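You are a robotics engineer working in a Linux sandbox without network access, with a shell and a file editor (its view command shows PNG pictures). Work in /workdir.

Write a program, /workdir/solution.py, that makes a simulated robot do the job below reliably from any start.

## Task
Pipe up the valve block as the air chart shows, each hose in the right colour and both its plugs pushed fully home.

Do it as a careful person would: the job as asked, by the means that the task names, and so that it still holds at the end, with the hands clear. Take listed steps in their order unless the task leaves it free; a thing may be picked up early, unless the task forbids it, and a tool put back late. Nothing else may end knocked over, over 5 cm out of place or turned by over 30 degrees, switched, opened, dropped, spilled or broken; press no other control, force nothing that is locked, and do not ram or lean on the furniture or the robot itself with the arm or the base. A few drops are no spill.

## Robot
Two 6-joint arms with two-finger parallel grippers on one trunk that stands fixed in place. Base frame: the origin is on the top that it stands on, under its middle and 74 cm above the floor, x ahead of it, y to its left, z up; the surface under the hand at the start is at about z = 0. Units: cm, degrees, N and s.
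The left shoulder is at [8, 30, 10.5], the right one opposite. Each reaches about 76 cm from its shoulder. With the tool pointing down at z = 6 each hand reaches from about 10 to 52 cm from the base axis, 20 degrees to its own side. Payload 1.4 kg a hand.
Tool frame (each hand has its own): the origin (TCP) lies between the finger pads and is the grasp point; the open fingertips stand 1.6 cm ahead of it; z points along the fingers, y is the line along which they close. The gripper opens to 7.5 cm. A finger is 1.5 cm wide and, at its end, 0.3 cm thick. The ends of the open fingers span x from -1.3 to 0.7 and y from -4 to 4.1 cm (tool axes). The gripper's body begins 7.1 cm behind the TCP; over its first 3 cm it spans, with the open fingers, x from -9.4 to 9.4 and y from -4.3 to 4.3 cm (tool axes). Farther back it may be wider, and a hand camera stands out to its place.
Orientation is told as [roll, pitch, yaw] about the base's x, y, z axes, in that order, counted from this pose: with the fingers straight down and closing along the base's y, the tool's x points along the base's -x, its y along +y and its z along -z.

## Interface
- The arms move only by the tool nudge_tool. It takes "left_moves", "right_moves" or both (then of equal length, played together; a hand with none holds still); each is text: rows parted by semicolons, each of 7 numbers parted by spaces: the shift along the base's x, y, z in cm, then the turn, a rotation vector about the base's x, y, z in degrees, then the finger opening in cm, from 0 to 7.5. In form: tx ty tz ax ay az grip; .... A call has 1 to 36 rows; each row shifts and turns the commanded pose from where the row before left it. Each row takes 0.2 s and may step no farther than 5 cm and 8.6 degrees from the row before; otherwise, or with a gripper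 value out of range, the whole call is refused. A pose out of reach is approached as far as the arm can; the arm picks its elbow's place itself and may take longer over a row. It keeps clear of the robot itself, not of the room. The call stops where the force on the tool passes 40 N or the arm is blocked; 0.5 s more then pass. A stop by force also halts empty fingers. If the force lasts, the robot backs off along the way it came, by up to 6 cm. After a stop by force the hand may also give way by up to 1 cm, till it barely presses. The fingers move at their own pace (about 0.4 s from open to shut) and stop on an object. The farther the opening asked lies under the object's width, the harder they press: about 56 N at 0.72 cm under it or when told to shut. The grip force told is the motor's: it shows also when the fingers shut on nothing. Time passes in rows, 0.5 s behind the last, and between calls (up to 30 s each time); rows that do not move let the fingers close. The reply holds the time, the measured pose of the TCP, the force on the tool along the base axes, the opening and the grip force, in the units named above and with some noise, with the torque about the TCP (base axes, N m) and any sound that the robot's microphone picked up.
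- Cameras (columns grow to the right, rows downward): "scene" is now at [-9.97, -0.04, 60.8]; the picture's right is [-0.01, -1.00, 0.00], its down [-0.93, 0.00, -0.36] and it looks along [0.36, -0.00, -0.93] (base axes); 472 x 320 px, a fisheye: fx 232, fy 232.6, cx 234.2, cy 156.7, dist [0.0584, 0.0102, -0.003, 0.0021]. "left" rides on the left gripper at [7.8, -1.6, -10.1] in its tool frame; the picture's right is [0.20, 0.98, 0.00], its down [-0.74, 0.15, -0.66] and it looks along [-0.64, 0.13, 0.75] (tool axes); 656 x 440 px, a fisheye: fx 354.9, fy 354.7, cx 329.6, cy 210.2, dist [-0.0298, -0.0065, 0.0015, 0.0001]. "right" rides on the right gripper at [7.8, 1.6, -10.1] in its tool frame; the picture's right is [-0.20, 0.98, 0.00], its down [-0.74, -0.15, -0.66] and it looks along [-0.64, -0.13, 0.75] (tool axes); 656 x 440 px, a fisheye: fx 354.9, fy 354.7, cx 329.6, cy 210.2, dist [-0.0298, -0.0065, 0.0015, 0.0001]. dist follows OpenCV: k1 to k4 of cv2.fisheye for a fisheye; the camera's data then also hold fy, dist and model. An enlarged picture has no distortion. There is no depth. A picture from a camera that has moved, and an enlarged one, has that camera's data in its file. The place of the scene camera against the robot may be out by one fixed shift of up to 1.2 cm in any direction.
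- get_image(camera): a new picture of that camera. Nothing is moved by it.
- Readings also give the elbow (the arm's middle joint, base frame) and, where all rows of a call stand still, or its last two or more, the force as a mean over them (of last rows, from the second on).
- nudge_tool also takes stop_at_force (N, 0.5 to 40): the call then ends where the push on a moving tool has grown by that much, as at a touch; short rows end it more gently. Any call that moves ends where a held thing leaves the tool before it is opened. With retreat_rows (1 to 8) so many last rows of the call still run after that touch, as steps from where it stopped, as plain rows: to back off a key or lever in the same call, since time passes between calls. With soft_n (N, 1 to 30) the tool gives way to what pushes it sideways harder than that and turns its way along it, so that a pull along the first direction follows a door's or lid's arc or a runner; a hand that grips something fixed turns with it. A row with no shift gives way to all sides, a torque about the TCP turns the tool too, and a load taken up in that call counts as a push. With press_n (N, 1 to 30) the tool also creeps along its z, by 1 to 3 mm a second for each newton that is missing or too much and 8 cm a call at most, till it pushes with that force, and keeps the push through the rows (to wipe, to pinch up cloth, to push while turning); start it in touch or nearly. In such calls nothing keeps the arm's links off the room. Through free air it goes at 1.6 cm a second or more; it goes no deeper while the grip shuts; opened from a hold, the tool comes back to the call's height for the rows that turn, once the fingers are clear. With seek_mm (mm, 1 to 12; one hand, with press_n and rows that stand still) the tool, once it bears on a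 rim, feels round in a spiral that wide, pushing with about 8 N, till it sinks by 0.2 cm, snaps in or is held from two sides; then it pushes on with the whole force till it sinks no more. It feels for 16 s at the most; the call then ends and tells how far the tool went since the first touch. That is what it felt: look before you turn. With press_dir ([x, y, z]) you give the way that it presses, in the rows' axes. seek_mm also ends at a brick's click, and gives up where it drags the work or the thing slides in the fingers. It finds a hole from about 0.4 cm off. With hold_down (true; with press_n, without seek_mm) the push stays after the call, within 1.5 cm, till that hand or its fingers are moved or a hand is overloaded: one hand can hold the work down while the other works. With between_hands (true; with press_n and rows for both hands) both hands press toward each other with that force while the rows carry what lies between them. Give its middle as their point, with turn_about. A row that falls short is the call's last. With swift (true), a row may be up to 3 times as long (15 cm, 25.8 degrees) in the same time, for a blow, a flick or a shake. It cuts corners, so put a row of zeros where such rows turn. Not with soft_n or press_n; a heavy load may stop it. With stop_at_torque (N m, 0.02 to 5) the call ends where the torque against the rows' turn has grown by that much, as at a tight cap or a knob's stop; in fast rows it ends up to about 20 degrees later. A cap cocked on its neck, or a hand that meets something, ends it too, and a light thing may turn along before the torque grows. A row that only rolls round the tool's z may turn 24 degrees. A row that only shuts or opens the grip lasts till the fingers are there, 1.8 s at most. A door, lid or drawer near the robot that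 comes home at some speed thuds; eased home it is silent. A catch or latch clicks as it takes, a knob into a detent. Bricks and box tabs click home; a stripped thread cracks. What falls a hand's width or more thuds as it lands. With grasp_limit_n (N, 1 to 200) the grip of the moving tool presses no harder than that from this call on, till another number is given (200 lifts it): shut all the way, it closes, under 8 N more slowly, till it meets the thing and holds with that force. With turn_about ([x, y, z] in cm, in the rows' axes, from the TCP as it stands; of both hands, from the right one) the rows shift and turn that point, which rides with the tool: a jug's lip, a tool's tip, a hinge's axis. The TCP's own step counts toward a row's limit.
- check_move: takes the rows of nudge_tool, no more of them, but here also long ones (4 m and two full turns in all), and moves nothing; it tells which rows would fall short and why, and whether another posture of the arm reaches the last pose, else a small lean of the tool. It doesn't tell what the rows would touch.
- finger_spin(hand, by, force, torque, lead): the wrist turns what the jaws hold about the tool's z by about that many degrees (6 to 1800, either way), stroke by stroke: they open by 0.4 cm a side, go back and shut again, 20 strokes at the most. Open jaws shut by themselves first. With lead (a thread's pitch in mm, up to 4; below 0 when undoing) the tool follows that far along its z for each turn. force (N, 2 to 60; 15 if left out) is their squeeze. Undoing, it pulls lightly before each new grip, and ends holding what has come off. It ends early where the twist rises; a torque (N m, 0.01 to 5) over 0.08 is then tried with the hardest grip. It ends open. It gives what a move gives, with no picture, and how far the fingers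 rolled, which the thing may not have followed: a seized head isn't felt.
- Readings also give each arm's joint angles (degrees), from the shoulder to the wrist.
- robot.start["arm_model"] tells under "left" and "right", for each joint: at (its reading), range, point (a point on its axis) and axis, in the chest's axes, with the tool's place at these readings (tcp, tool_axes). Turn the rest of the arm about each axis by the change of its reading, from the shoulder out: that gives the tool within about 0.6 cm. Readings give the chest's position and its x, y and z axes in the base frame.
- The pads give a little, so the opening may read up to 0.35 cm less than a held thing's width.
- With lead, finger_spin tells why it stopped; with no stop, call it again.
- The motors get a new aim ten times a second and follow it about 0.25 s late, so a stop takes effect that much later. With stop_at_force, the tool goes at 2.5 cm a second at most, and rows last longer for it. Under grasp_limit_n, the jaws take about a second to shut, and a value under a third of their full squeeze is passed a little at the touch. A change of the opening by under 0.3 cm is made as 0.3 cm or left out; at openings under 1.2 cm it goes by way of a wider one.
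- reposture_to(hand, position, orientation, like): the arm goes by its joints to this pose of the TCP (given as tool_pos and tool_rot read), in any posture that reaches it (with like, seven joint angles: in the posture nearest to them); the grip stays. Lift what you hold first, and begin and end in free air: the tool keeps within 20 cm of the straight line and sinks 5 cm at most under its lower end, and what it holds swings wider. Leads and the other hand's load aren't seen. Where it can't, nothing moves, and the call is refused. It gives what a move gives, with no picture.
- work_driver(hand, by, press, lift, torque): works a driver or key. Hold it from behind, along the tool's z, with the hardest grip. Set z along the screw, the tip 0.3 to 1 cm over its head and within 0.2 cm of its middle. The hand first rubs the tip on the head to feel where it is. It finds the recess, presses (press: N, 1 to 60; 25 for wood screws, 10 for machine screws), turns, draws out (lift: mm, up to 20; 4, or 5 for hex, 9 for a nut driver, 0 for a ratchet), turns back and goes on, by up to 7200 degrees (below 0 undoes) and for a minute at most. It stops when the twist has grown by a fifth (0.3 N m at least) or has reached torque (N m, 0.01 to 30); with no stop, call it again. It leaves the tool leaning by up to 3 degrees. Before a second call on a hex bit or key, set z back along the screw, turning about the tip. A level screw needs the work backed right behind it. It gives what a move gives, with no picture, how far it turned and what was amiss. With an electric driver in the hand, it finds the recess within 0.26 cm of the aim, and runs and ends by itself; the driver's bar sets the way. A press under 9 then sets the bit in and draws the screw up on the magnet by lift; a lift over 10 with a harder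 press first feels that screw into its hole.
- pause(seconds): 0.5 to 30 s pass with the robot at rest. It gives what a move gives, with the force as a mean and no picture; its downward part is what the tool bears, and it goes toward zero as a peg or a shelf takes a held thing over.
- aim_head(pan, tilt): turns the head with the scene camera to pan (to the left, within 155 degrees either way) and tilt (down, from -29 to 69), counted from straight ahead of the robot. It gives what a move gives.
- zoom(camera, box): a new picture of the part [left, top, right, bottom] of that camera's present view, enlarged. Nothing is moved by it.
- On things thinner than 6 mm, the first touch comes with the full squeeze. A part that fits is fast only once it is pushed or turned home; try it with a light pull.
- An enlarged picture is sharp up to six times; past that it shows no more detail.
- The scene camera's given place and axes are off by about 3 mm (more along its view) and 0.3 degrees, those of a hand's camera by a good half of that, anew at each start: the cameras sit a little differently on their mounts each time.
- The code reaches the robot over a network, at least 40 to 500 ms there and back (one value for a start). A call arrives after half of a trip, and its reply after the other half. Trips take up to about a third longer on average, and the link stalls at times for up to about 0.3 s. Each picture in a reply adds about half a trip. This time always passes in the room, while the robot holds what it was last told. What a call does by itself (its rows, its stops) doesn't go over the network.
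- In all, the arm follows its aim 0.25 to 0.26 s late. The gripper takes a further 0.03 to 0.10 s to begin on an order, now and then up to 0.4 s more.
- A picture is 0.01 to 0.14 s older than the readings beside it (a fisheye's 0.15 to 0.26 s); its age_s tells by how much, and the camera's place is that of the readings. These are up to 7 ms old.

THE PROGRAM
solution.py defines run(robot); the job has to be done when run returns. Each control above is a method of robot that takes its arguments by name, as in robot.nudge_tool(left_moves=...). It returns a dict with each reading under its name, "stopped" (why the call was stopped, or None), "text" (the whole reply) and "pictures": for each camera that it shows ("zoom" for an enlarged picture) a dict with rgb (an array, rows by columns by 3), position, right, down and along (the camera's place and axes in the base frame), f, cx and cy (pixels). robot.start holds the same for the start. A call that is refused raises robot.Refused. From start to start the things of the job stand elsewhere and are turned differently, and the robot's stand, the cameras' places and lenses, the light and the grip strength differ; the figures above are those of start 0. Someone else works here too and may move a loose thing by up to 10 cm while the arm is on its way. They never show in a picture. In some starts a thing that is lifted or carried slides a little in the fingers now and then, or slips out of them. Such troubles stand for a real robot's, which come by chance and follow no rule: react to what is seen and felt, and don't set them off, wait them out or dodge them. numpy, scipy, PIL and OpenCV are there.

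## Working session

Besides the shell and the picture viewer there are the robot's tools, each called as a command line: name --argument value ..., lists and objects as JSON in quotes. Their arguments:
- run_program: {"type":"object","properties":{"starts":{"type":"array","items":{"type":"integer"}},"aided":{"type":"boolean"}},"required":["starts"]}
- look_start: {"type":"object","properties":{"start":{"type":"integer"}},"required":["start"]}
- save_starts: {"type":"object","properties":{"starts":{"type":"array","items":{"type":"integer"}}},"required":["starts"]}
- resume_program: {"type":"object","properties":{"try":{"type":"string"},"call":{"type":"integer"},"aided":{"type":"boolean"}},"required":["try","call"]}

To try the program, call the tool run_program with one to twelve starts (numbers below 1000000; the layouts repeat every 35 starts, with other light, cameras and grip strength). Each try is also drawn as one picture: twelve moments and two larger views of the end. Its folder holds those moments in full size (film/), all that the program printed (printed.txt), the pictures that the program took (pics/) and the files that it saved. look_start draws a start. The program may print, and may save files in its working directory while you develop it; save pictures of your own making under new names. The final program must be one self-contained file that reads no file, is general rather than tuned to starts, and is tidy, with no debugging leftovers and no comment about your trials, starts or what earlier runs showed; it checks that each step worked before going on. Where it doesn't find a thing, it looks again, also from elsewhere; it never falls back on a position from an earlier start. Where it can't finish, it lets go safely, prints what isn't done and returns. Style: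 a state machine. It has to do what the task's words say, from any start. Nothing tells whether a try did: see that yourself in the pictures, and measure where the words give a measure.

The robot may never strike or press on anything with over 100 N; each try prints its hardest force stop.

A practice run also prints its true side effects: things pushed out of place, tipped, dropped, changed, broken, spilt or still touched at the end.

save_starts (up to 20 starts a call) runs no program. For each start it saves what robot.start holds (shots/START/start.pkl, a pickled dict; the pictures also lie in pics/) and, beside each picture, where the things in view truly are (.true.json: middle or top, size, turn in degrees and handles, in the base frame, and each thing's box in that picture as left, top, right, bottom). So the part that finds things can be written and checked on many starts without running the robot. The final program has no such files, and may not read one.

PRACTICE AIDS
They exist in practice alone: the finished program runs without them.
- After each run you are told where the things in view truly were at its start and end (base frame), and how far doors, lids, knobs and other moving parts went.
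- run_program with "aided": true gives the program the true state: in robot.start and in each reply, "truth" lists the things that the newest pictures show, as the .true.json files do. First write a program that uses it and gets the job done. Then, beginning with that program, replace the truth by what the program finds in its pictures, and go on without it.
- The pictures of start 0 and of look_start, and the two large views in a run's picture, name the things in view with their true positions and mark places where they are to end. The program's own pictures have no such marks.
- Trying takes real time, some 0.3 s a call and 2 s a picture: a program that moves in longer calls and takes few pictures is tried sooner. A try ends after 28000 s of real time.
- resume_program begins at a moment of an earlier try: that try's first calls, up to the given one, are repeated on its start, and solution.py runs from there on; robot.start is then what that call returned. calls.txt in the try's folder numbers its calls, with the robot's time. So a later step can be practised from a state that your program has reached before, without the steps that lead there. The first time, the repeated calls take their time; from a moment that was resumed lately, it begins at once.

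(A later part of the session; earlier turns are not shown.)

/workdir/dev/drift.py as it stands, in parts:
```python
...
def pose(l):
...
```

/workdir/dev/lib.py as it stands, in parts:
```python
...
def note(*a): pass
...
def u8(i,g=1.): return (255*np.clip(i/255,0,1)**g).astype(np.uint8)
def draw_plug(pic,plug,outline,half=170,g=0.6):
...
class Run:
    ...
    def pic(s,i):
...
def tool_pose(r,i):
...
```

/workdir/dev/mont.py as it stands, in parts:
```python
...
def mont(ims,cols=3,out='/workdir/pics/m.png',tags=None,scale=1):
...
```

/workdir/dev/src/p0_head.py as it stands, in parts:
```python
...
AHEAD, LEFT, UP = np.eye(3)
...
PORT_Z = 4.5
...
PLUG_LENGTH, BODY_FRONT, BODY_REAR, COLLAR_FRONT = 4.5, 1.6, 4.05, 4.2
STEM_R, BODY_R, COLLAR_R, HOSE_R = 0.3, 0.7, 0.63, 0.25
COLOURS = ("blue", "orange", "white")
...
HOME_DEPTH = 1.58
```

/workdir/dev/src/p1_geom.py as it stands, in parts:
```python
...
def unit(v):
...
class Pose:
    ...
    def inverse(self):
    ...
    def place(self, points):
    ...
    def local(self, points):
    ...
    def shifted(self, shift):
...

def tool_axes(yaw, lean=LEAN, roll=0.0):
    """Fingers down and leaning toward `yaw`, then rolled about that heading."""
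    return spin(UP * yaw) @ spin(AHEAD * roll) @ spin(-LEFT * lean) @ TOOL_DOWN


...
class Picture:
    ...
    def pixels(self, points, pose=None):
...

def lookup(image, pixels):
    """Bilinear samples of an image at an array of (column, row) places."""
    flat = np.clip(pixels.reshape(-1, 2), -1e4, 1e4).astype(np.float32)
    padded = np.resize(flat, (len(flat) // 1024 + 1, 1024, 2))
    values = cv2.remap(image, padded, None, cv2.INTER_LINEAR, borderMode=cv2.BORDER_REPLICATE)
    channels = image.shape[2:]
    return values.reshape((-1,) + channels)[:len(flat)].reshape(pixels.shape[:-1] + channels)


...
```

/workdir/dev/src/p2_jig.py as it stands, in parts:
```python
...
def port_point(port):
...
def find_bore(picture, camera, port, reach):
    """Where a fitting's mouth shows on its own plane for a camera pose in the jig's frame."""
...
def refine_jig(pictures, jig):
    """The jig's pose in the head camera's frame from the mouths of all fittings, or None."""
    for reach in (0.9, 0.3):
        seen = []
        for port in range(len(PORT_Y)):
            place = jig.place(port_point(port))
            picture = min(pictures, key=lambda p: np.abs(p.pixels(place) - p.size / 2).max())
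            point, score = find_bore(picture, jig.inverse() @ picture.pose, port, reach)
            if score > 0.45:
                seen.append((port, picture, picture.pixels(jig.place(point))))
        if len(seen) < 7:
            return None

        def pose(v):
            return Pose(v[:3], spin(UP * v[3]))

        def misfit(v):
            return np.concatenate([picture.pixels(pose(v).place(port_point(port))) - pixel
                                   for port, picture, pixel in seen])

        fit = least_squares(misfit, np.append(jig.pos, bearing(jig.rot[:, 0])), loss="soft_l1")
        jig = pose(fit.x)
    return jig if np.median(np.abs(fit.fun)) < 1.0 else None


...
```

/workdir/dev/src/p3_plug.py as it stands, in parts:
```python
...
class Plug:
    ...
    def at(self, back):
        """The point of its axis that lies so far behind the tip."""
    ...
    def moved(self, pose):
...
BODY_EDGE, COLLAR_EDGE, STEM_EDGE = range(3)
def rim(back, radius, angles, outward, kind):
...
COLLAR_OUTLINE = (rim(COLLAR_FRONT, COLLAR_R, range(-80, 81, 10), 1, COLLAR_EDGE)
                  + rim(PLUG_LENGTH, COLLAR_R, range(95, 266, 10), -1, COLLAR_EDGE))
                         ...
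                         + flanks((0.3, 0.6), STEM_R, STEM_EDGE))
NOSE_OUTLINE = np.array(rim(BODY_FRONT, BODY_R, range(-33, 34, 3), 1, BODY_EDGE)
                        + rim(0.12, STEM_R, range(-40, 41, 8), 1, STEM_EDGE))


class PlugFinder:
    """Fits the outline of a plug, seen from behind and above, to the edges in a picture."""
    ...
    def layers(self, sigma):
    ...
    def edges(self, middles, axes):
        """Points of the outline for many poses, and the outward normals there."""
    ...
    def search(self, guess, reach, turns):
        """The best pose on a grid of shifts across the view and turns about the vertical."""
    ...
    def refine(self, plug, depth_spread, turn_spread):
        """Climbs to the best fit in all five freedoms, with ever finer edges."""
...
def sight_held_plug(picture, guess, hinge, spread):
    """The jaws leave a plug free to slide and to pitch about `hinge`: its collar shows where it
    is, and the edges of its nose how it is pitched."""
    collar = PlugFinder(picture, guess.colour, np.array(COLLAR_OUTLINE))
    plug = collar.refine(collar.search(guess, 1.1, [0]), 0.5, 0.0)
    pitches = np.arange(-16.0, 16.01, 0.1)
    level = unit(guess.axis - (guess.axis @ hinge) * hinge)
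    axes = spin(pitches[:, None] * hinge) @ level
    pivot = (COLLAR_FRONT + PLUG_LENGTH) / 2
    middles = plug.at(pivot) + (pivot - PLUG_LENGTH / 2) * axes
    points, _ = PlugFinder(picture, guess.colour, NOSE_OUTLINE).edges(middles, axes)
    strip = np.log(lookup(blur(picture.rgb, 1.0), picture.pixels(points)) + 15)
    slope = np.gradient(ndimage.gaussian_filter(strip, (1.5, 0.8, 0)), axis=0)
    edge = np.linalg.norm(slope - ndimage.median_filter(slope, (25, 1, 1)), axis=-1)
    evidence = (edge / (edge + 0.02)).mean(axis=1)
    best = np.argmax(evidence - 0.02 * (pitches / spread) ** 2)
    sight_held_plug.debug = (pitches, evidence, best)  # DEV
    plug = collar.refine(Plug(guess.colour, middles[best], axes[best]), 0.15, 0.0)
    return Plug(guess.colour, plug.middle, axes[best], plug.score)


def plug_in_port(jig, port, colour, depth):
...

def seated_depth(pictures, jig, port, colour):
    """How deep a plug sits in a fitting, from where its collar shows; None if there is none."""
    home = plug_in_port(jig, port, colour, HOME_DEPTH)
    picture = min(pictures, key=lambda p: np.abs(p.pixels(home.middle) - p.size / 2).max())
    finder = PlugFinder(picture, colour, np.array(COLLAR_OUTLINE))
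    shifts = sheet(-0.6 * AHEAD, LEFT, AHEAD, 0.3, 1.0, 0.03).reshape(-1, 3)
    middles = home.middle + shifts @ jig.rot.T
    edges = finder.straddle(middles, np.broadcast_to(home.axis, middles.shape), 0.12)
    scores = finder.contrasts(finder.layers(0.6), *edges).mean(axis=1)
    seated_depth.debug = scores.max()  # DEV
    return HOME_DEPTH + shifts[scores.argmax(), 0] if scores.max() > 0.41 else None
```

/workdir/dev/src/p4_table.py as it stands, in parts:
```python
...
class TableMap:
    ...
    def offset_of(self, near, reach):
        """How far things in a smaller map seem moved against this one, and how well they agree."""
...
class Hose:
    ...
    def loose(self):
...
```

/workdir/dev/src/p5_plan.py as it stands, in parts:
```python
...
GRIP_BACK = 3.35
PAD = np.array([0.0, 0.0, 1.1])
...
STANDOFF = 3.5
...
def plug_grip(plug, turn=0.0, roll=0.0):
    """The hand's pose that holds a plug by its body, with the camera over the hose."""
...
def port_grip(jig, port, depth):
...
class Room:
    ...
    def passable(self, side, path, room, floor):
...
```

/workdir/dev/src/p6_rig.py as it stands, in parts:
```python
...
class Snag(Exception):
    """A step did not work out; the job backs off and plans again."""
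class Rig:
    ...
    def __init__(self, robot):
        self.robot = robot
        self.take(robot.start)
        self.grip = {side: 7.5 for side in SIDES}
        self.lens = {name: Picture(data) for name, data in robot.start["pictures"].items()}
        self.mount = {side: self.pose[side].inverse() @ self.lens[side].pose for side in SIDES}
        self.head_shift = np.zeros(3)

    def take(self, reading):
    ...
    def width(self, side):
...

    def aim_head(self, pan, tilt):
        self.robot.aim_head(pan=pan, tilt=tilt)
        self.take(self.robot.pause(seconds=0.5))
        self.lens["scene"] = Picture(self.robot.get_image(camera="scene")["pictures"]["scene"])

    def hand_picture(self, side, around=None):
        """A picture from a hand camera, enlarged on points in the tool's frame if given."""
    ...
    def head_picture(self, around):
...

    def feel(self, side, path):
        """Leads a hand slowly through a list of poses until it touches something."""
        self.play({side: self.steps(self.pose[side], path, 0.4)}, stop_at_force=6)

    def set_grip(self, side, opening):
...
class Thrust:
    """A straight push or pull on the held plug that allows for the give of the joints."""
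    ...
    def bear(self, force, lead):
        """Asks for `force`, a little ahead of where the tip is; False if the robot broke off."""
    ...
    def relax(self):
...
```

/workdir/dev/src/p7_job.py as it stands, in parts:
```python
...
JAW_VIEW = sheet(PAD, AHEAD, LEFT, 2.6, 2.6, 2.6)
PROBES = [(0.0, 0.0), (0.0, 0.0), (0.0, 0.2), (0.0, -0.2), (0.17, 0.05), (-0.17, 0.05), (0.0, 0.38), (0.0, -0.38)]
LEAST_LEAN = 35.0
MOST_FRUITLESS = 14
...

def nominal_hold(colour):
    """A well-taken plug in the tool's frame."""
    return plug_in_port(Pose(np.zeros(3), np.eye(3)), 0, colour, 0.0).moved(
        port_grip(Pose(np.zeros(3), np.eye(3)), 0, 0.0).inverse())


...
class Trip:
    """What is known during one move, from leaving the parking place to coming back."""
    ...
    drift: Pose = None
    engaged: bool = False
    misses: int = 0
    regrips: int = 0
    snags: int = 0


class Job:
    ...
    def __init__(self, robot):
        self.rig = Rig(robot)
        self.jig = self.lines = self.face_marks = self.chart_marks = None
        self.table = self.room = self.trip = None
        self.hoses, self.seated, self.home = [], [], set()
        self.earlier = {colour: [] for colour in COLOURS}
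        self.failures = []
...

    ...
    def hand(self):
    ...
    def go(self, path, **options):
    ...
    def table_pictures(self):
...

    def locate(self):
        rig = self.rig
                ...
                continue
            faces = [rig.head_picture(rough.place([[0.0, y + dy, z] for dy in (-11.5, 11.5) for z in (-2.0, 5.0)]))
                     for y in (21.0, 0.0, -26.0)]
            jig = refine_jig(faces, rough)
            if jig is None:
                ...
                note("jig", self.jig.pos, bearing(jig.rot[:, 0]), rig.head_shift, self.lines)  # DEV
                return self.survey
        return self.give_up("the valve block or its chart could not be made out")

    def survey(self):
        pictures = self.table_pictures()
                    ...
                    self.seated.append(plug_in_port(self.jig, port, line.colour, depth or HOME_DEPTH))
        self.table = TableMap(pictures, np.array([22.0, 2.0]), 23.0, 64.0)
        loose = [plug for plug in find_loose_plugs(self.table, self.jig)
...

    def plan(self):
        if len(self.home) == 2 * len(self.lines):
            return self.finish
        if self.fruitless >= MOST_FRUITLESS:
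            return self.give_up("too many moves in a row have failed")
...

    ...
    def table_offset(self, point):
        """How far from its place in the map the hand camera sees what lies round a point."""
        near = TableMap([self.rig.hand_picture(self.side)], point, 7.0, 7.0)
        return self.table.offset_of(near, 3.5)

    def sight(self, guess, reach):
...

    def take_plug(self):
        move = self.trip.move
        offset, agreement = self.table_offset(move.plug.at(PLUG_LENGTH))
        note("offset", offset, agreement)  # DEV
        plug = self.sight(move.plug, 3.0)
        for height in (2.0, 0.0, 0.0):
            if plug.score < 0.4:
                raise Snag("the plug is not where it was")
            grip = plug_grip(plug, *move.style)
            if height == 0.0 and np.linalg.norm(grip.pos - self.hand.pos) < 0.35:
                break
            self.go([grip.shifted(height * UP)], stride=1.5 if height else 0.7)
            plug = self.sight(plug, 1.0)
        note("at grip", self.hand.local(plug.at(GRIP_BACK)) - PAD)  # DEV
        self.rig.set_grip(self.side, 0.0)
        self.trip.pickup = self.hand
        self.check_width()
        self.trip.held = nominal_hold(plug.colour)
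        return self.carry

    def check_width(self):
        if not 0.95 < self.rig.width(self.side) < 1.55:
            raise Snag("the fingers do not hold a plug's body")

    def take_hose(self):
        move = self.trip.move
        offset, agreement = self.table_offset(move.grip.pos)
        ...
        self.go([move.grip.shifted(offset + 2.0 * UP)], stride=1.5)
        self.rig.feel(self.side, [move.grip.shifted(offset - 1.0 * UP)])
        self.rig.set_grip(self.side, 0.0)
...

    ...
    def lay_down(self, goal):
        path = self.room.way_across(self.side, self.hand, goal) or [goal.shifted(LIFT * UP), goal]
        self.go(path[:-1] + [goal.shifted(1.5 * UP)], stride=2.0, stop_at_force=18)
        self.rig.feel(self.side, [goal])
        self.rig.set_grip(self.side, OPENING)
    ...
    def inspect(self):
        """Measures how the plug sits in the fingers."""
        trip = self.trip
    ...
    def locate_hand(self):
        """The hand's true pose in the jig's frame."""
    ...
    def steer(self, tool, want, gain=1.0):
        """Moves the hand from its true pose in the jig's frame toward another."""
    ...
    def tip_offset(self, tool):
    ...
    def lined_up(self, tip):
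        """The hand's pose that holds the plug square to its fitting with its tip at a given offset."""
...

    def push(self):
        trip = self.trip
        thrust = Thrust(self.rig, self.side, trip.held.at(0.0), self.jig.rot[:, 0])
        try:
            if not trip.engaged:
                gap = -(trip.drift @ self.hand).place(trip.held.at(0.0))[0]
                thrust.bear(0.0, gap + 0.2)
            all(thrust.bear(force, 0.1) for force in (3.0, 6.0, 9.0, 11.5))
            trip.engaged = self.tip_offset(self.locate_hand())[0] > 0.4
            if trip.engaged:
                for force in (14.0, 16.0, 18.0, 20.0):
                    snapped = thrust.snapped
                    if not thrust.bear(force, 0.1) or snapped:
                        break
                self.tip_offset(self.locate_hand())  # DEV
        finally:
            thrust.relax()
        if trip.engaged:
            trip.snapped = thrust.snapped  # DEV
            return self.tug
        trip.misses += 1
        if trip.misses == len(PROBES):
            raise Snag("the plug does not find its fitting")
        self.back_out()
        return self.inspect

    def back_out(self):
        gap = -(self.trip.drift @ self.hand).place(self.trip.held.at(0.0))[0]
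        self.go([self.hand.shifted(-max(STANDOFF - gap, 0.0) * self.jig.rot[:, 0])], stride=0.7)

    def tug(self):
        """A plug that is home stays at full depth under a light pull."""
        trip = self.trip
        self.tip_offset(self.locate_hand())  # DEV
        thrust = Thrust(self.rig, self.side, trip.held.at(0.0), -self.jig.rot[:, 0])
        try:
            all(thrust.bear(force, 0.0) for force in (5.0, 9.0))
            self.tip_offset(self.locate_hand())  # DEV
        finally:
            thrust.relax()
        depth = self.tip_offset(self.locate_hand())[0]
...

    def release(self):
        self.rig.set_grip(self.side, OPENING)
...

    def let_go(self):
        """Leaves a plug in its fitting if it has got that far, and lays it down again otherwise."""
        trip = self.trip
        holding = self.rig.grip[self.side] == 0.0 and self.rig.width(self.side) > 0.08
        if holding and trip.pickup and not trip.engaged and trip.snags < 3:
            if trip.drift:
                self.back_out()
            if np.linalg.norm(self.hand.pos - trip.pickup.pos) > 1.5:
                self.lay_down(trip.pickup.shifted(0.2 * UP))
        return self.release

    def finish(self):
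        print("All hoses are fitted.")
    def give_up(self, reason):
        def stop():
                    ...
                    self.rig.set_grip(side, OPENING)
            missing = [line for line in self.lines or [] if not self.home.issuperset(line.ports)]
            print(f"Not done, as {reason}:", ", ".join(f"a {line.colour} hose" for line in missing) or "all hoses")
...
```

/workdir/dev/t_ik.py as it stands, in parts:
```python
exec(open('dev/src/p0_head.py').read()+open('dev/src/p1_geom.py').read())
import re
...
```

View /workdir/pics/m.png

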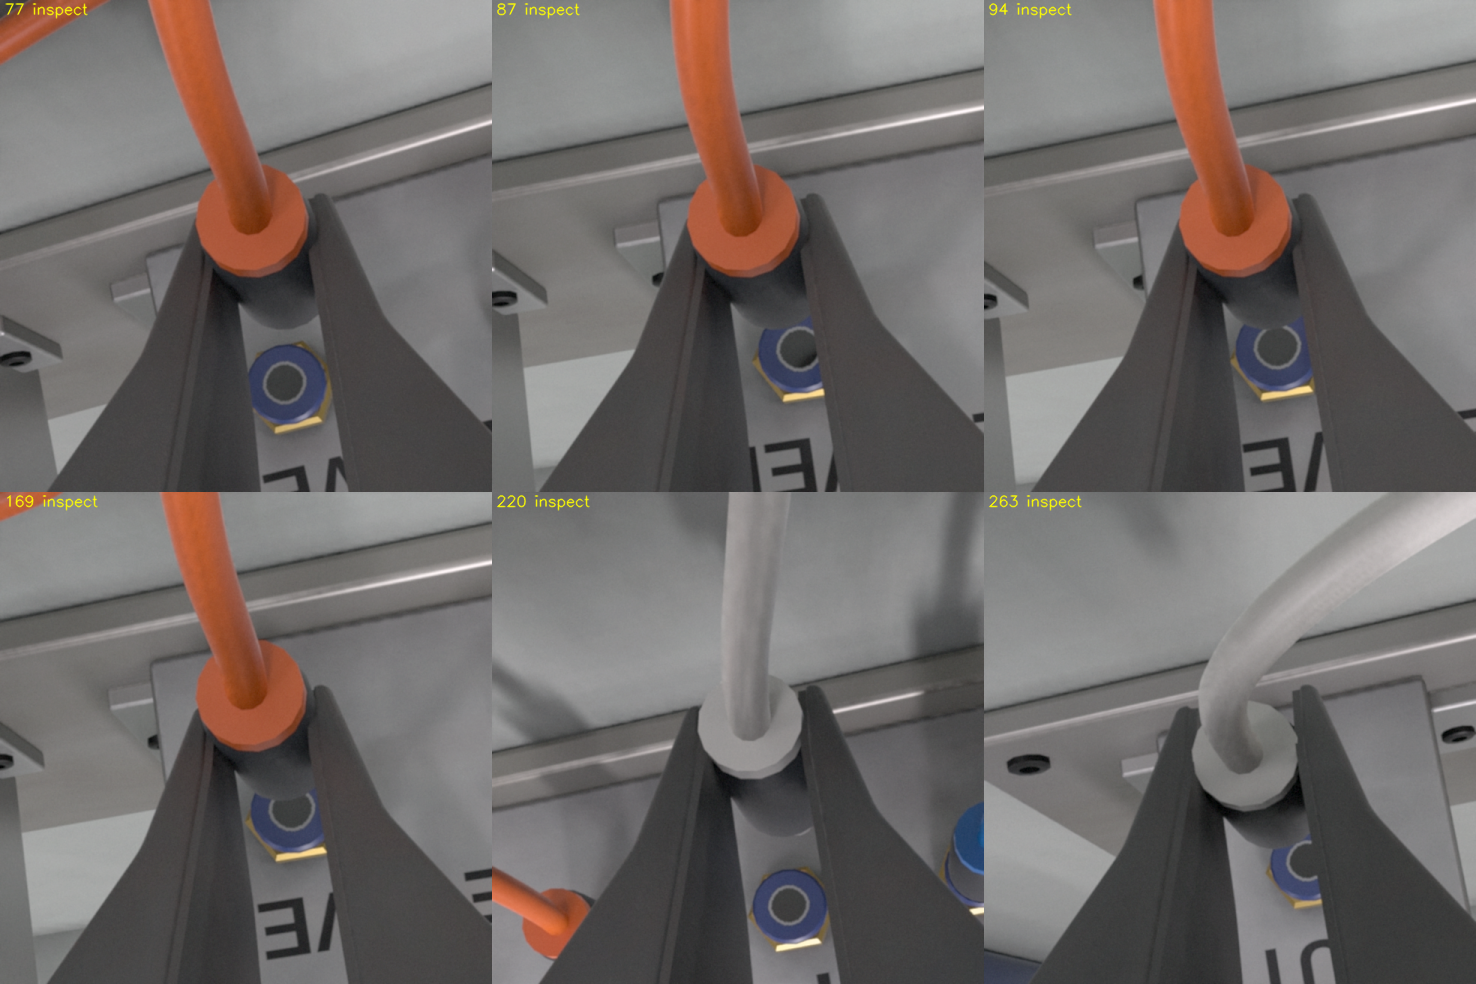

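```bash
cd /workdir/dev; cat > t22.py <<'EOF'
from lib import *
r=Run(sys.argv[1]); idx=eval(sys.argv[2])
ims=[cv2.resize(u8(r.pic(i).rgb,0.6)[110:250,260:400],None,fx=3,fy=3,interpolation=cv2.INTER_CUBIC) for i in idx]
for im in ims:
    for k in range(0,420,60): im[k,::6]=(0,255,0); im[::6,k]=(0,255,0)
mont(ims,4,tags=idx)
EOF
python t22.py 013_start2 "[110,113,115,116,117,118,119,120]"
```

```text
(no output)
```

View /workdir/pics/m.png

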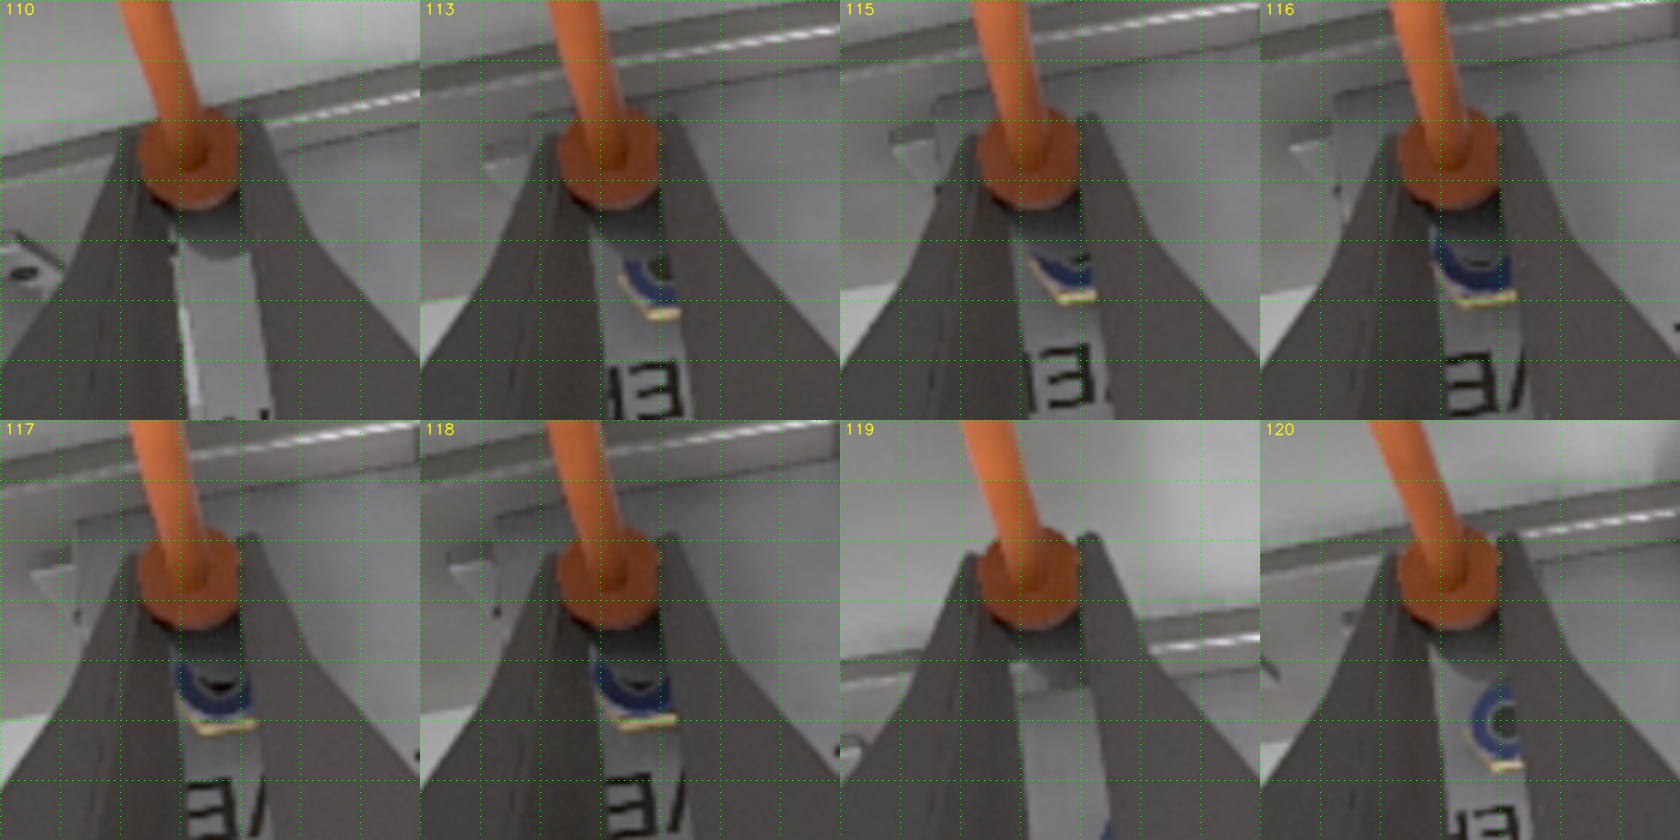

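```bash
cd /workdir/dev; cat > t23.py <<'EOF'
from lib import *
ims=[]
for name,hp,col in eval(sys.argv[1]):
    rr=Run(name); tool=tool_pose(rr,hp); n=nominal_hold(col); pic=rr.pic(hp); h=sight_held_plug(pic,n.moved(tool),tool.rot[:,1],5.0)
    im=draw_plug(pic,h,np.vstack([COLLAR_OUTLINE,NOSE_OUTLINE]),130); ims.append(cv2.resize(im,None,fx=2,fy=2,interpolation=cv2.INTER_CUBIC))
    print(name,hp,tool_axes(0)@(h.moved(tool.inverse()).at(GRIP_BACK)-PAD),h.score)
mont(ims,3)
EOF
python t23.py "[('013_start2',109,'orange'),('013_start2',137,'orange'),('013_start2',90,'orange'),('013_start2',55,'white'),('013_start2',72,'white'),('013_start0',39,'blue')]"
```

```text
013_start2 109 [ 0.59 -0.16 -0.39] 0.5932914018630981
013_start2 137 [-0.14 -0.06 -0.19] 0.6191237568855286
013_start2 90 [ 0.2  -0.13 -0.21] 0.6322969794273376
013_start2 55 [-0.14 -0.12 -0.76] 0.355175644159317
013_start2 72 [-0.56 -0.05 -0.6 ] 0.49740147590637207
013_start0 39 [-0.12 -0.06  0.15] 0.6083173751831055
```

View /workdir/pics/m.png

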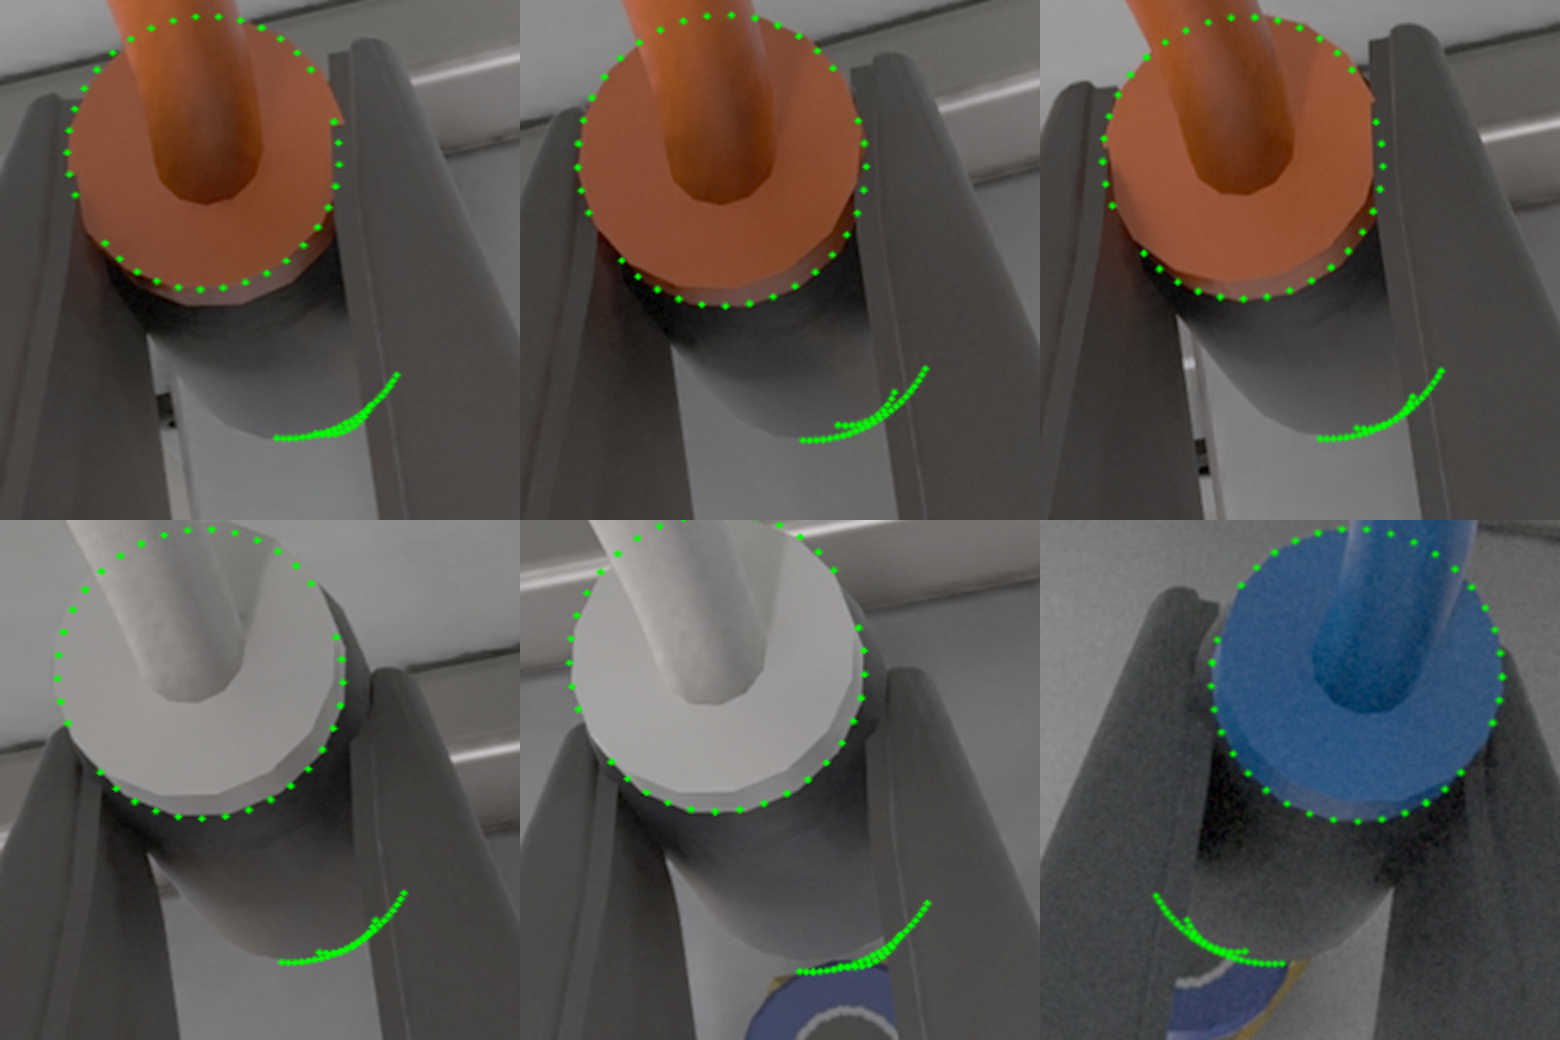

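```bash
cd /workdir/dev; python - <<'EOF'
p='src/p3_plug.py'; s=open(p).read()
s=s.replace('''NOSE_OUTLINE = np.array(rim(BODY_FRONT, BODY_R, range(-33, 34, 3), 1, BODY_EDGE)
                        + rim(0.12, STEM_R, range(-40, 41, 8), 1, STEM_EDGE))
''','''HELD_OUTLINE = np.array(COLLAR_OUTLINE + rim(PLUG_LENGTH, COLLAR_R, range(-55, 56, 10), 1, COLLAR_EDGE))
''')
s=s.replace('''    collar = PlugFinder(picture, guess.colour, np.array(COLLAR_OUTLINE))
    plug = collar.refine(collar.search(guess, 1.1, [0]), 0.5, 0.0)
''','''    collar = PlugFinder(picture, guess.colour, HELD_OUTLINE)
    plug = collar.refine(collar.search(guess, 1.1, [0]), 0.5, 0.0)
    between_jaws = np.arange(2.0, 63.0, 2.0) * np.sign((picture.pose.pos - plug.middle) @ hinge) * NOSE_SIGN
''')
s=s.replace("points, _ = PlugFinder(picture, guess.colour, NOSE_OUTLINE).edges(middles, axes)","nose = np.array(rim(BODY_FRONT, BODY_R, between_jaws, 1, BODY_EDGE))\n    points, _ = PlugFinder(picture, guess.colour, nose).edges(middles, axes)")
s=s.replace("sight_held_plug.debug = (pitches, evidence, best)","sight_held_plug.debug = (pitches, evidence, best, nose)")
s=s.replace(" * NOSE_SIGN","")
open(p,'w').write(s)
EOF
sed -i 's/np.vstack(\[COLLAR_OUTLINE,NOSE_OUTLINE\])/np.vstack([HELD_OUTLINE,sight_held_plug.debug[3]])/' t23.py
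python t23.py "[('013_start2',109,'orange'),('013_start0',94,'orange'),('013_start2',90,'orange'),('013_start2',55,'white'),('013_start2',72,'white'),('013_start0',39,'blue')]"; python heldtest.py | tail -1
```

```text
013_start2 109 [ 0.07 -0.06 -0.19] 0.5615240335464478
013_start0 94 [-0.66  0.08 -0.22] 0.6338416337966919
013_start2 90 [ 0.18 -0.12 -0.21] 0.6333960294723511
013_start2 55 [-0.11 -0.12 -0.79] 0.39568039774894714
013_start2 72 [-0.54 -0.05 -0.63] 0.5064586400985718
013_start0 39 [-0.21 -0.08  0.17] 0.5740764737129211
mean [-0.1   0.02  0.02] std [0.1  0.05 0.05] max [0.19 0.08 0.1 ]
```

View /workdir/pics/m.png

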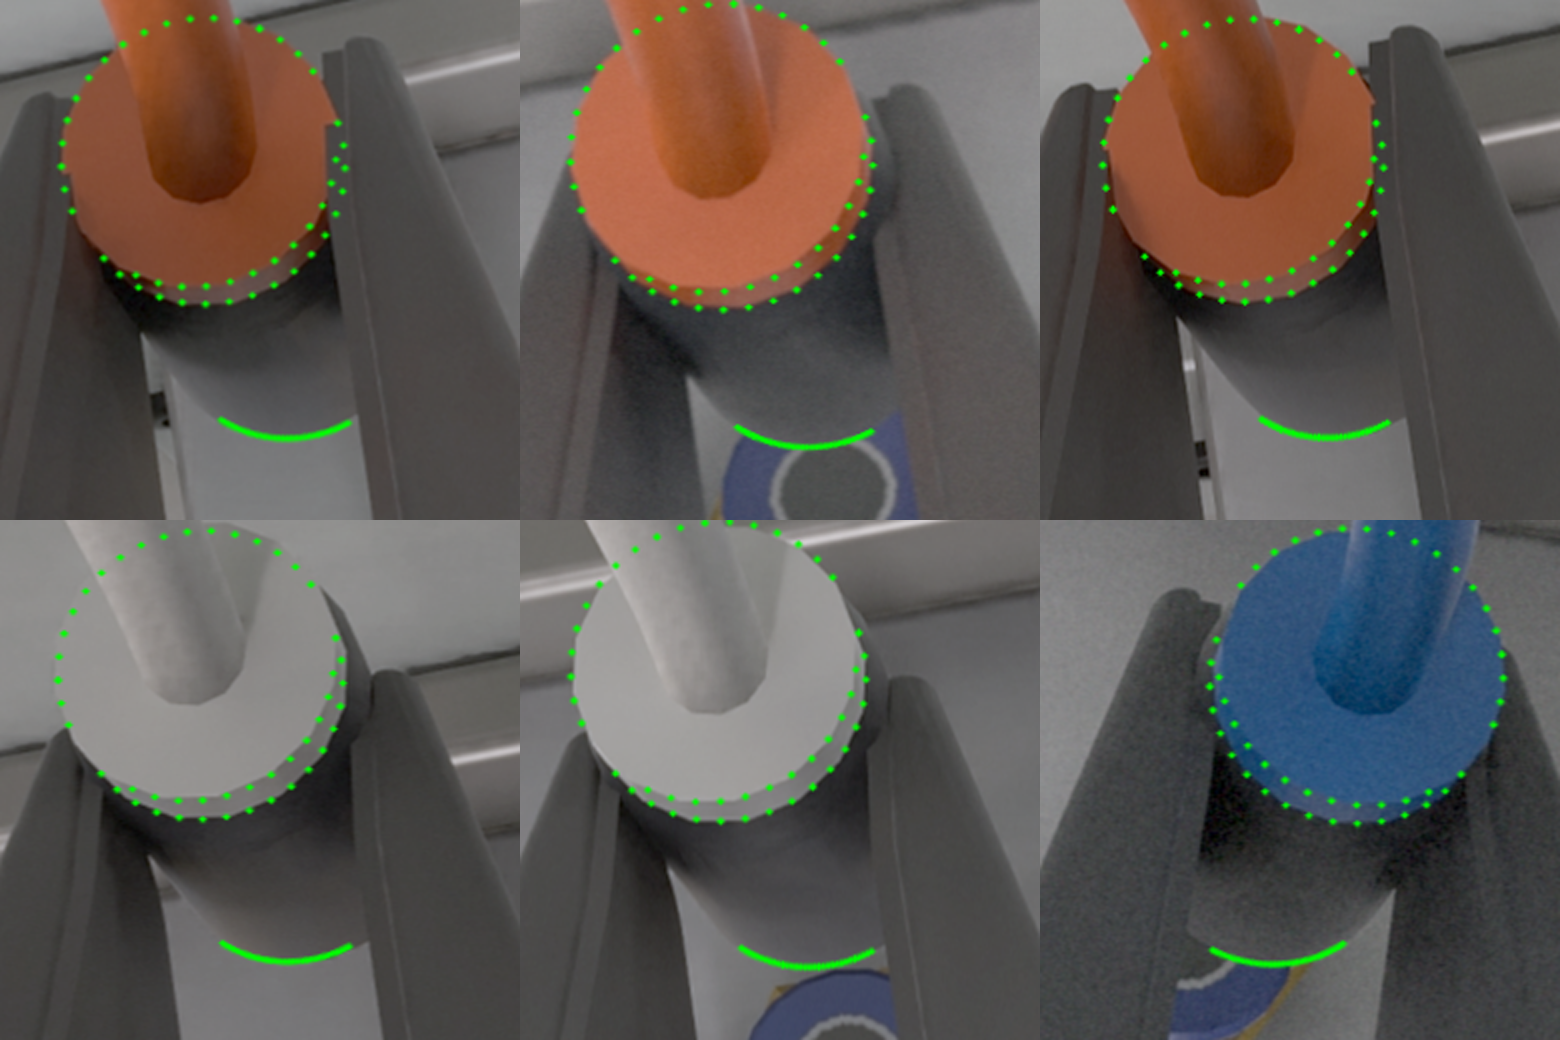

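```bash
cd /workdir/dev; python - <<'EOF'
p='src/p7_job.py'; s=open(p).read()
def rep(a,b,cnt=1):
    global s
    assert s.count(a)>=1,a
    s=s.replace(a,b) if cnt==0 else s.replace(a,b,cnt)
def between(a,b,new):
    global s
    i=s.index(a); j=s.index(b,i); s=s[:i]+new+s[j:]
rep('''PROBES = [(0.0, 0.0), (0.0, 0.0), (0.0, 0.2), (0.0, -0.2), (0.17, 0.05), (-0.17, 0.05), (0.0, 0.38), (0.0, -0.38)]
''','''INSPECTION = np.array([-STANDOFF, 0.0, -0.8])
PROBES = [(0.0, 0.11), (0.0, 0.14), (0.0, -0.02), (0.0, 0.3), (0.16, 0.11), (-0.16, 0.11), (0.0, -0.2)]
''')
rep('''def nominal_hold(colour):
    """A well-taken plug in the tool's frame."""
    return plug_in_port(Pose(np.zeros(3), np.eye(3)), 0, colour, 0.0).moved(
        port_grip(Pose(np.zeros(3), np.eye(3)), 0, 0.0).inverse())
''','''def nominal_hold(colour):
    """A well-taken plug in the tool's frame."""
    return plug_in_port(ORIGIN, 0, colour, 0.0).moved(port_grip(ORIGIN, 0, 0.0).inverse())
''')
rep("    regrips: int = 0\n","")
rep("        self.hoses, self.seated, self.home = [], [], set()\n","        self.hoses, self.seated, self.home = [], [], {}\n")
rep('''    def locate(self):''','''    def face_pictures(self, jig):
        return [self.rig.head_picture(jig.place([[0.0, y + dy, z] for dy in (-11.5, 11.5) for z in (-2.0, 5.0)]))
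                for y in (21.0, 0.0, -26.0)]

    def locate(self):''')
between("            faces = [rig.head_picture(rough","            jig = refine_jig","            faces = self.face_pictures(rough)\n")
rep("                return self.survey\n        return self.give_up(\"the valve","                self.head_aim = aim\n                return self.survey\n        return self.give_up(\"the valve")
rep("self.jig = self.lines = self.face_marks = self.chart_marks = None","self.jig = self.lines = self.face_marks = self.chart_marks = self.head_aim = None")
between("    def survey(self):","        self.table = TableMap",'''    def check_fittings(self):
        """Finds the plugs that sit in fittings. One that has crept out no longer counts as home."""
        self.rig.aim_head(*self.head_aim)
        faces = self.face_pictures(self.jig)
        self.seated = []
        for line in self.lines:
            for port in line.ports:
                picture = best_view(faces, self.jig.place(port_point(port)))
                free = find_bore(picture, self.jig.inverse() @ picture.pose, port, 0.2)[1] > 0.5
                depth = None if free else seated_depth(picture, self.jig, port, line.colour)
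                note("port", port, depth, "bore", find_bore(picture, self.jig.inverse() @ picture.pose, port, 0.2)[1], "collar", seated_depth(picture, self.jig, port, line.colour), seated_depth.debug, self.home.get(port, "-"))  # DEV
                if port in self.home and depth is not None:
                    self.home[port] = self.home[port] or depth
                if free or (depth is not None and depth < max(self.home.get(port, 0.0) - 0.08, 1.35)):
                    self.home.pop(port, None)
                if depth is not None or port in self.home:
                    self.seated.append(plug_in_port(self.jig, port, line.colour, min(depth or HOME_DEPTH, HOME_DEPTH)))
        return self.finish if len(self.home) == 2 * len(self.lines) else self.survey

    def survey(self):
        pictures = self.table_pictures()
''')
rep('''        if len(self.home) == 2 * len(self.lines):
            return self.finish
''','')
between("    def take_plug(self):","    def check_width",'''    def take_plug(self):
        move = self.trip.move
        offset, _ = self.table_offset(move.plug.at(PLUG_LENGTH))
        plug = self.sight(move.plug.moved(ORIGIN.shifted(offset)), 2.4)
        eye = self.rig.lens[self.side].pose.pos
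        nearest = max((other for hose in self.hoses for other in hose.loose() if other.colour == plug.colour),
                      key=lambda other: unit(other.middle + offset - eye) @ unit(plug.middle - eye))
        if nearest is not move.plug:
            raise Snag("another plug lies where this one should")
        for height in (2.2, 0.7, 0.7):
            hover = plug_grip(plug, *move.style).shifted(height * UP)
            if plug.score < 0.4 or not self.room.passable(self.side, [hover], -0.5, 0.0):
                raise Snag("the plug is not where it was")
            if height < 1.0 and np.linalg.norm(hover.pos - self.hand.pos) < 0.25:
                break
            self.go([hover], stride=1.0, stop_at_force=10)
            plug = self.sight(plug, 1.0)
        self.rig.set_grip(self.side, 2.0)
        self.rig.feel(self.side, [plug_grip(plug, *move.style)], 0.15)
        note("at grip", self.hand.local(plug.at(GRIP_BACK)) - PAD)  # DEV
        self.rig.set_grip(self.side, 0.0)
        self.trip.pickup, self.trip.held = self.hand, nominal_hold(plug.colour)
        self.check_width()
        return self.carry

''')
rep('''        return self.table.offset_of(near, 3.5)
''','''        note("offset", *self.table.offset_of(near, 3.5))  # DEV
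        return self.table.offset_of(near, 3.5)
''')
rep('''        note("offset", offset, agreement)  # DEV
''','',0)
rep("self.rig.feel(self.side, [move.grip.shifted(offset - 1.0 * UP)])","self.rig.feel(self.side, [move.grip.shifted(offset - 1.0 * UP)], 0.25)")
rep("self.rig.feel(self.side, [goal])","self.rig.feel(self.side, [goal], 0.25)")
rep("stop_at_force=18","stop_at_force=12",0)
rep('''        self.check_width()
        picture = self.rig.hand_picture(self.side, JAW_VIEW)
''','''        self.check_width()
        self.steer(self.locate_hand(), self.lined_up(INSPECTION))
        picture = self.rig.hand_picture(self.side, JAW_VIEW)
''')
rep('''        """Measures how the plug sits in the fingers."""''','''        """Measures how the plug sits in the fingers, against the plain wall under the fitting."""''')
between("    def push(self):","    def release(self):",'''    def push(self):
        """Pushes ever harder until the plug snaps home, or turns out to have missed the bore."""
        trip = self.trip
        thrust = Thrust(self.rig, self.side, trip.held.at(0.0), self.jig.rot[:, 0])
        try:
            if self.depth() < 0.0:
                thrust.bear(0.0, 0.2 - self.depth())
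            firm = all(thrust.bear(force, 0.1) for force in (3.0, 6.0, 9.0, 11.5) if not thrust.snapped)
            if firm and self.tip_offset(self.locate_hand())[0] > 0.25:
                firm = all(thrust.bear(force, 0.1) for force in (14.0, 16.0, 18.0, 20.0) if not thrust.snapped)
            if firm and thrust.snapped:
                thrust.bear(thrust.force + 1.0, 0.0)
        finally:
            thrust.relax()
        depth = self.tip_offset(self.locate_hand())[0]
        note("RESULT", thrust.snapped, depth)  # DEV
        if depth > (1.1 if thrust.snapped else 1.35):
            self.home[trip.move.port] = 0.0
            if trip.move.kind == "fit":
                self.fruitless = self.shifts = 0
            dev_tug(self)  # DEV
            return self.release
        trip.misses += 1
        if trip.misses == len(PROBES):
            raise Snag("the plug does not go home")
        self.back_out()
        return self.inspect

    def depth(self):
        return (self.trip.drift @ self.hand).place(self.trip.held.at(0.0))[0]

    def back_out(self):
        """Draws the held plug straight back from its fitting."""
        if self.depth() > 0.3:
            thrust = Thrust(self.rig, self.side, self.trip.held.at(0.0), -self.jig.rot[:, 0])
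            for force in (2.0, 4.0, 6.0, 8.0, 10.0, 12.0):
                if self.depth() > 0.0:
                    thrust.bear(force, 0.3)
            thrust.relax()
        self.go([self.hand.shifted(-max(STANDOFF + self.depth(), 0.0) * self.jig.rot[:, 0])], stride=0.7)

    def regrip(self):
        """Takes hold of a plug that sits in its fitting but is not home."""
        trip = self.trip
        plug = trip.move.plug.moved(self.jig.inverse())
        want = plug_grip(plug).shifted(-0.1 * AHEAD)
        for back in (3.0, 1.2, 0.0, 0.0):
            self.steer(self.locate_hand(), want.shifted(-back * want.rot[:, 2]))
        self.rig.set_grip(self.side, 0.0)
        trip.held = plug.moved(self.locate_hand().inverse())
        trip.pickup = port_grip(self.jig, trip.move.port, -STANDOFF).shifted((BODY_R + 0.3 - PORT_Z) * UP)
        self.check_width()
        return self.push

''')
rep('''        self.trip = None
        return self.survey''','''        self.trip = None
        return self.check_fittings''')
between("    def let_go(self):","    def finish",'''    def let_go(self):
        """Lays what the hand holds down where it was taken."""
        trip = self.trip
        if self.rig.grip[self.side] == 0.0 and self.rig.width(self.side) > 0.08 and trip.snags < 3:
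            if trip.drift and trip.snags == 1:
                self.back_out()
            if np.linalg.norm(self.hand.pos - trip.pickup.pos) > 1.5:
                self.lay_down(trip.pickup.shifted(0.2 * UP))
        return self.release

''')
rep("    engaged: bool = False\n","")
rep("if not self.home.issuperset(line.ports)]","if any(port not in self.home for port in line.ports)]")
open(p,'w').write(s)

p='src/p6_rig.py'; s=open(p).read()
rep('''    def feel(self, side, path):''','''    def feel(self, side, path, stride):''')
rep("path, 0.4)}, stop_at_force=6)","path, stride)}, stop_at_force=5)")
rep('''    def aim_head(self, pan, tilt):
''','''    def aim_head(self, pan, tilt):
        if self.head_aim == (pan, tilt):
            return
        self.head_aim = (pan, tilt)
''')
rep("        self.head_shift = np.zeros(3)\n","        self.head_aim, self.head_shift = None, np.zeros(3)\n")
open(p,'w').write(s)

p='src/p1_geom.py'; s=open(p).read()
rep('''def tool_axes(''','''ORIGIN = Pose(np.zeros(3), np.eye(3))


def tool_axes(''')
rep('''def lookup(''','''def best_view(pictures, point):
    return min(pictures, key=lambda picture: np.abs(picture.pixels(point) - picture.size / 2).max())


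def lookup(''')
open(p,'w').write(s)
p='src/p2_jig.py'; s=open(p).read()
rep('''            place = jig.place(port_point(port))
            picture = min(pictures, key=lambda p: np.abs(p.pixels(place) - p.size / 2).max())
''','''            picture = best_view(pictures, jig.place(port_point(port)))
''')
open(p,'w').write(s.rstrip('\n')+'\n')
p='src/p3_plug.py'; s=open(p).read()
rep("def seated_depth(pictures, jig","def seated_depth(picture, jig")
rep("    picture = min(pictures, key=lambda p: np.abs(p.pixels(home.middle) - p.size / 2).max())\n","")
rep("finder.layers(0.6)","finder.layers(0.9)")
rep("0.3, 1.0, 0.03)","0.3, 1.0, 0.02)")
open(p,'w').write(s)
EOF
cat >> rec.py <<'EOF'
DEV_TUG=[]
def dev_tug(job):
    trip=job.trip
    if trip.move.kind=='fit' and trip.move.port in DEV_TUG:
        t=Thrust(job.rig,job.side,trip.held.at(0.0),-job.jig.rot[:,0]); d0=job.tip_offset(job.locate_hand())[0]
        for f in (6,9,11,12,13,14,15):
            t.bear(f,0.0)
            if job.tip_offset(job.locate_hand())[0]<d0-0.12: break
        t.relax(); job.tip_offset(job.locate_hand())
EOF
grep -n "def survey" -A22 src/p7_job.py; cat > t24.py <<'EOF'
from lib import *
# face zooms of seated plugs are not on file yet: check the bore score on the tiles and first faces
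for name in('013_start0','013_start2'):
    r=Run(name); jig=Pose(*r.surveys[0]['jig']); F=[r.pic(i) for i in(4,5,6)]
    print([round(float(find_bore(p:=best_view(F,jig.place(port_point(k))),jig.inverse()@p.pose,k,0.2)[1]),2) for k in range(10)])
    for col in COLOURS: print(col,[(seated_depth(best_view(F,jig.place(port_point(k))),jig,k,col),round(float(seated_depth.debug),2))[1] for k in range(10)])
    n=r.surveys[-1]['pic']; F=[r.pic(i) for i in(n-2,n-1,n)]
    print([round(float(find_bore(p:=best_view(F,jig.place(port_point(k))),jig.inverse()@p.pose,k,0.2)[1]),2) for k in range(10)])
EOF
python t24.py
```

```text
123:    def survey(self):
124-        pictures = self.table_pictures()
125-        self.table = TableMap(pictures, np.array([22.0, 2.0]), 23.0, 64.0)
126-        loose = [plug for plug in find_loose_plugs(self.table, self.jig)
127-                 if all(np.linalg.norm(plug.middle - self.table.flat(seat.middle)) > 2.5 for seat in self.seated)]
128-        self.hoses = []
129-        for colour in COLOURS:
130-            plugs = [plug for plug in self.seated if plug.colour == colour]
131-            count = sum(line.colour == colour for line in self.lines)
132-            if len(plugs) < 2 * count:
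133-                plugs += [plug for plug in loose if plug.colour == colour][:2 * count + 2 - len(plugs)]
134-            hoses, self.earlier[colour] = find_hoses(self.table, plugs, count, self.earlier[colour])
135-            self.hoses += hoses
136-        self.room = Room(self.jig, self.table, [plug.port for plug in self.seated])
137-        note_survey(self)  # DEV
138-        return self.plan
139-
140-    def plan(self):
141-        if self.fruitless >= MOST_FRUITLESS:
142-            return self.give_up("too many moves in a row have failed")
143-        planner = Planner(self.room, self.lines, self.hoses, self.failures, self.shifts)
144-        pushes = [planner.push_for(plug) for plug in self.seated if plug.port not in self.home]
145-        move = next((push for push in pushes if push), None) or planner.next_move()
[0.92, 0.93, 0.94, 0.94, 0.94, 0.94, 0.94, 0.94, 0.93, 0.93]
blue [0.02, 0.04, 0.03, 0.05, 0.04, 0.05, 0.05, 0.04, 0.03, 0.03]
orange [0.04, 0.04, 0.04, 0.05, 0.05, 0.04, 0.05, 0.04, 0.04, 0.04]
white [0.22, 0.23, 0.24, 0.25, 0.27, 0.27, 0.26, 0.26, 0.26, 0.23]
[0.14, 0.19, 0.13, 0.14, 0.15, 0.14, 0.13, 0.18, 0.12, 0.29]
[0.9, 0.92, 0.91, 0.92, 0.92, 0.91, 0.91, 0.9, 0.9, 0.89]
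blue [0.03, 0.04, 0.04, 0.05, 0.05, 0.04, 0.05, 0.05, 0.04, 0.04]
orange [0.05, 0.04, 0.05, 0.06, 0.05, 0.05, 0.06, 0.05, 0.04, 0.04]
white [0.22, 0.24, 0.25, 0.25, 0.27, 0.27, 0.25, 0.26, 0.24, 0.23]
[0.11, 0.16, 0.09, 0.05, 0.11, 0.08, 0.08, 0.14, 0.09, 0.31]
```

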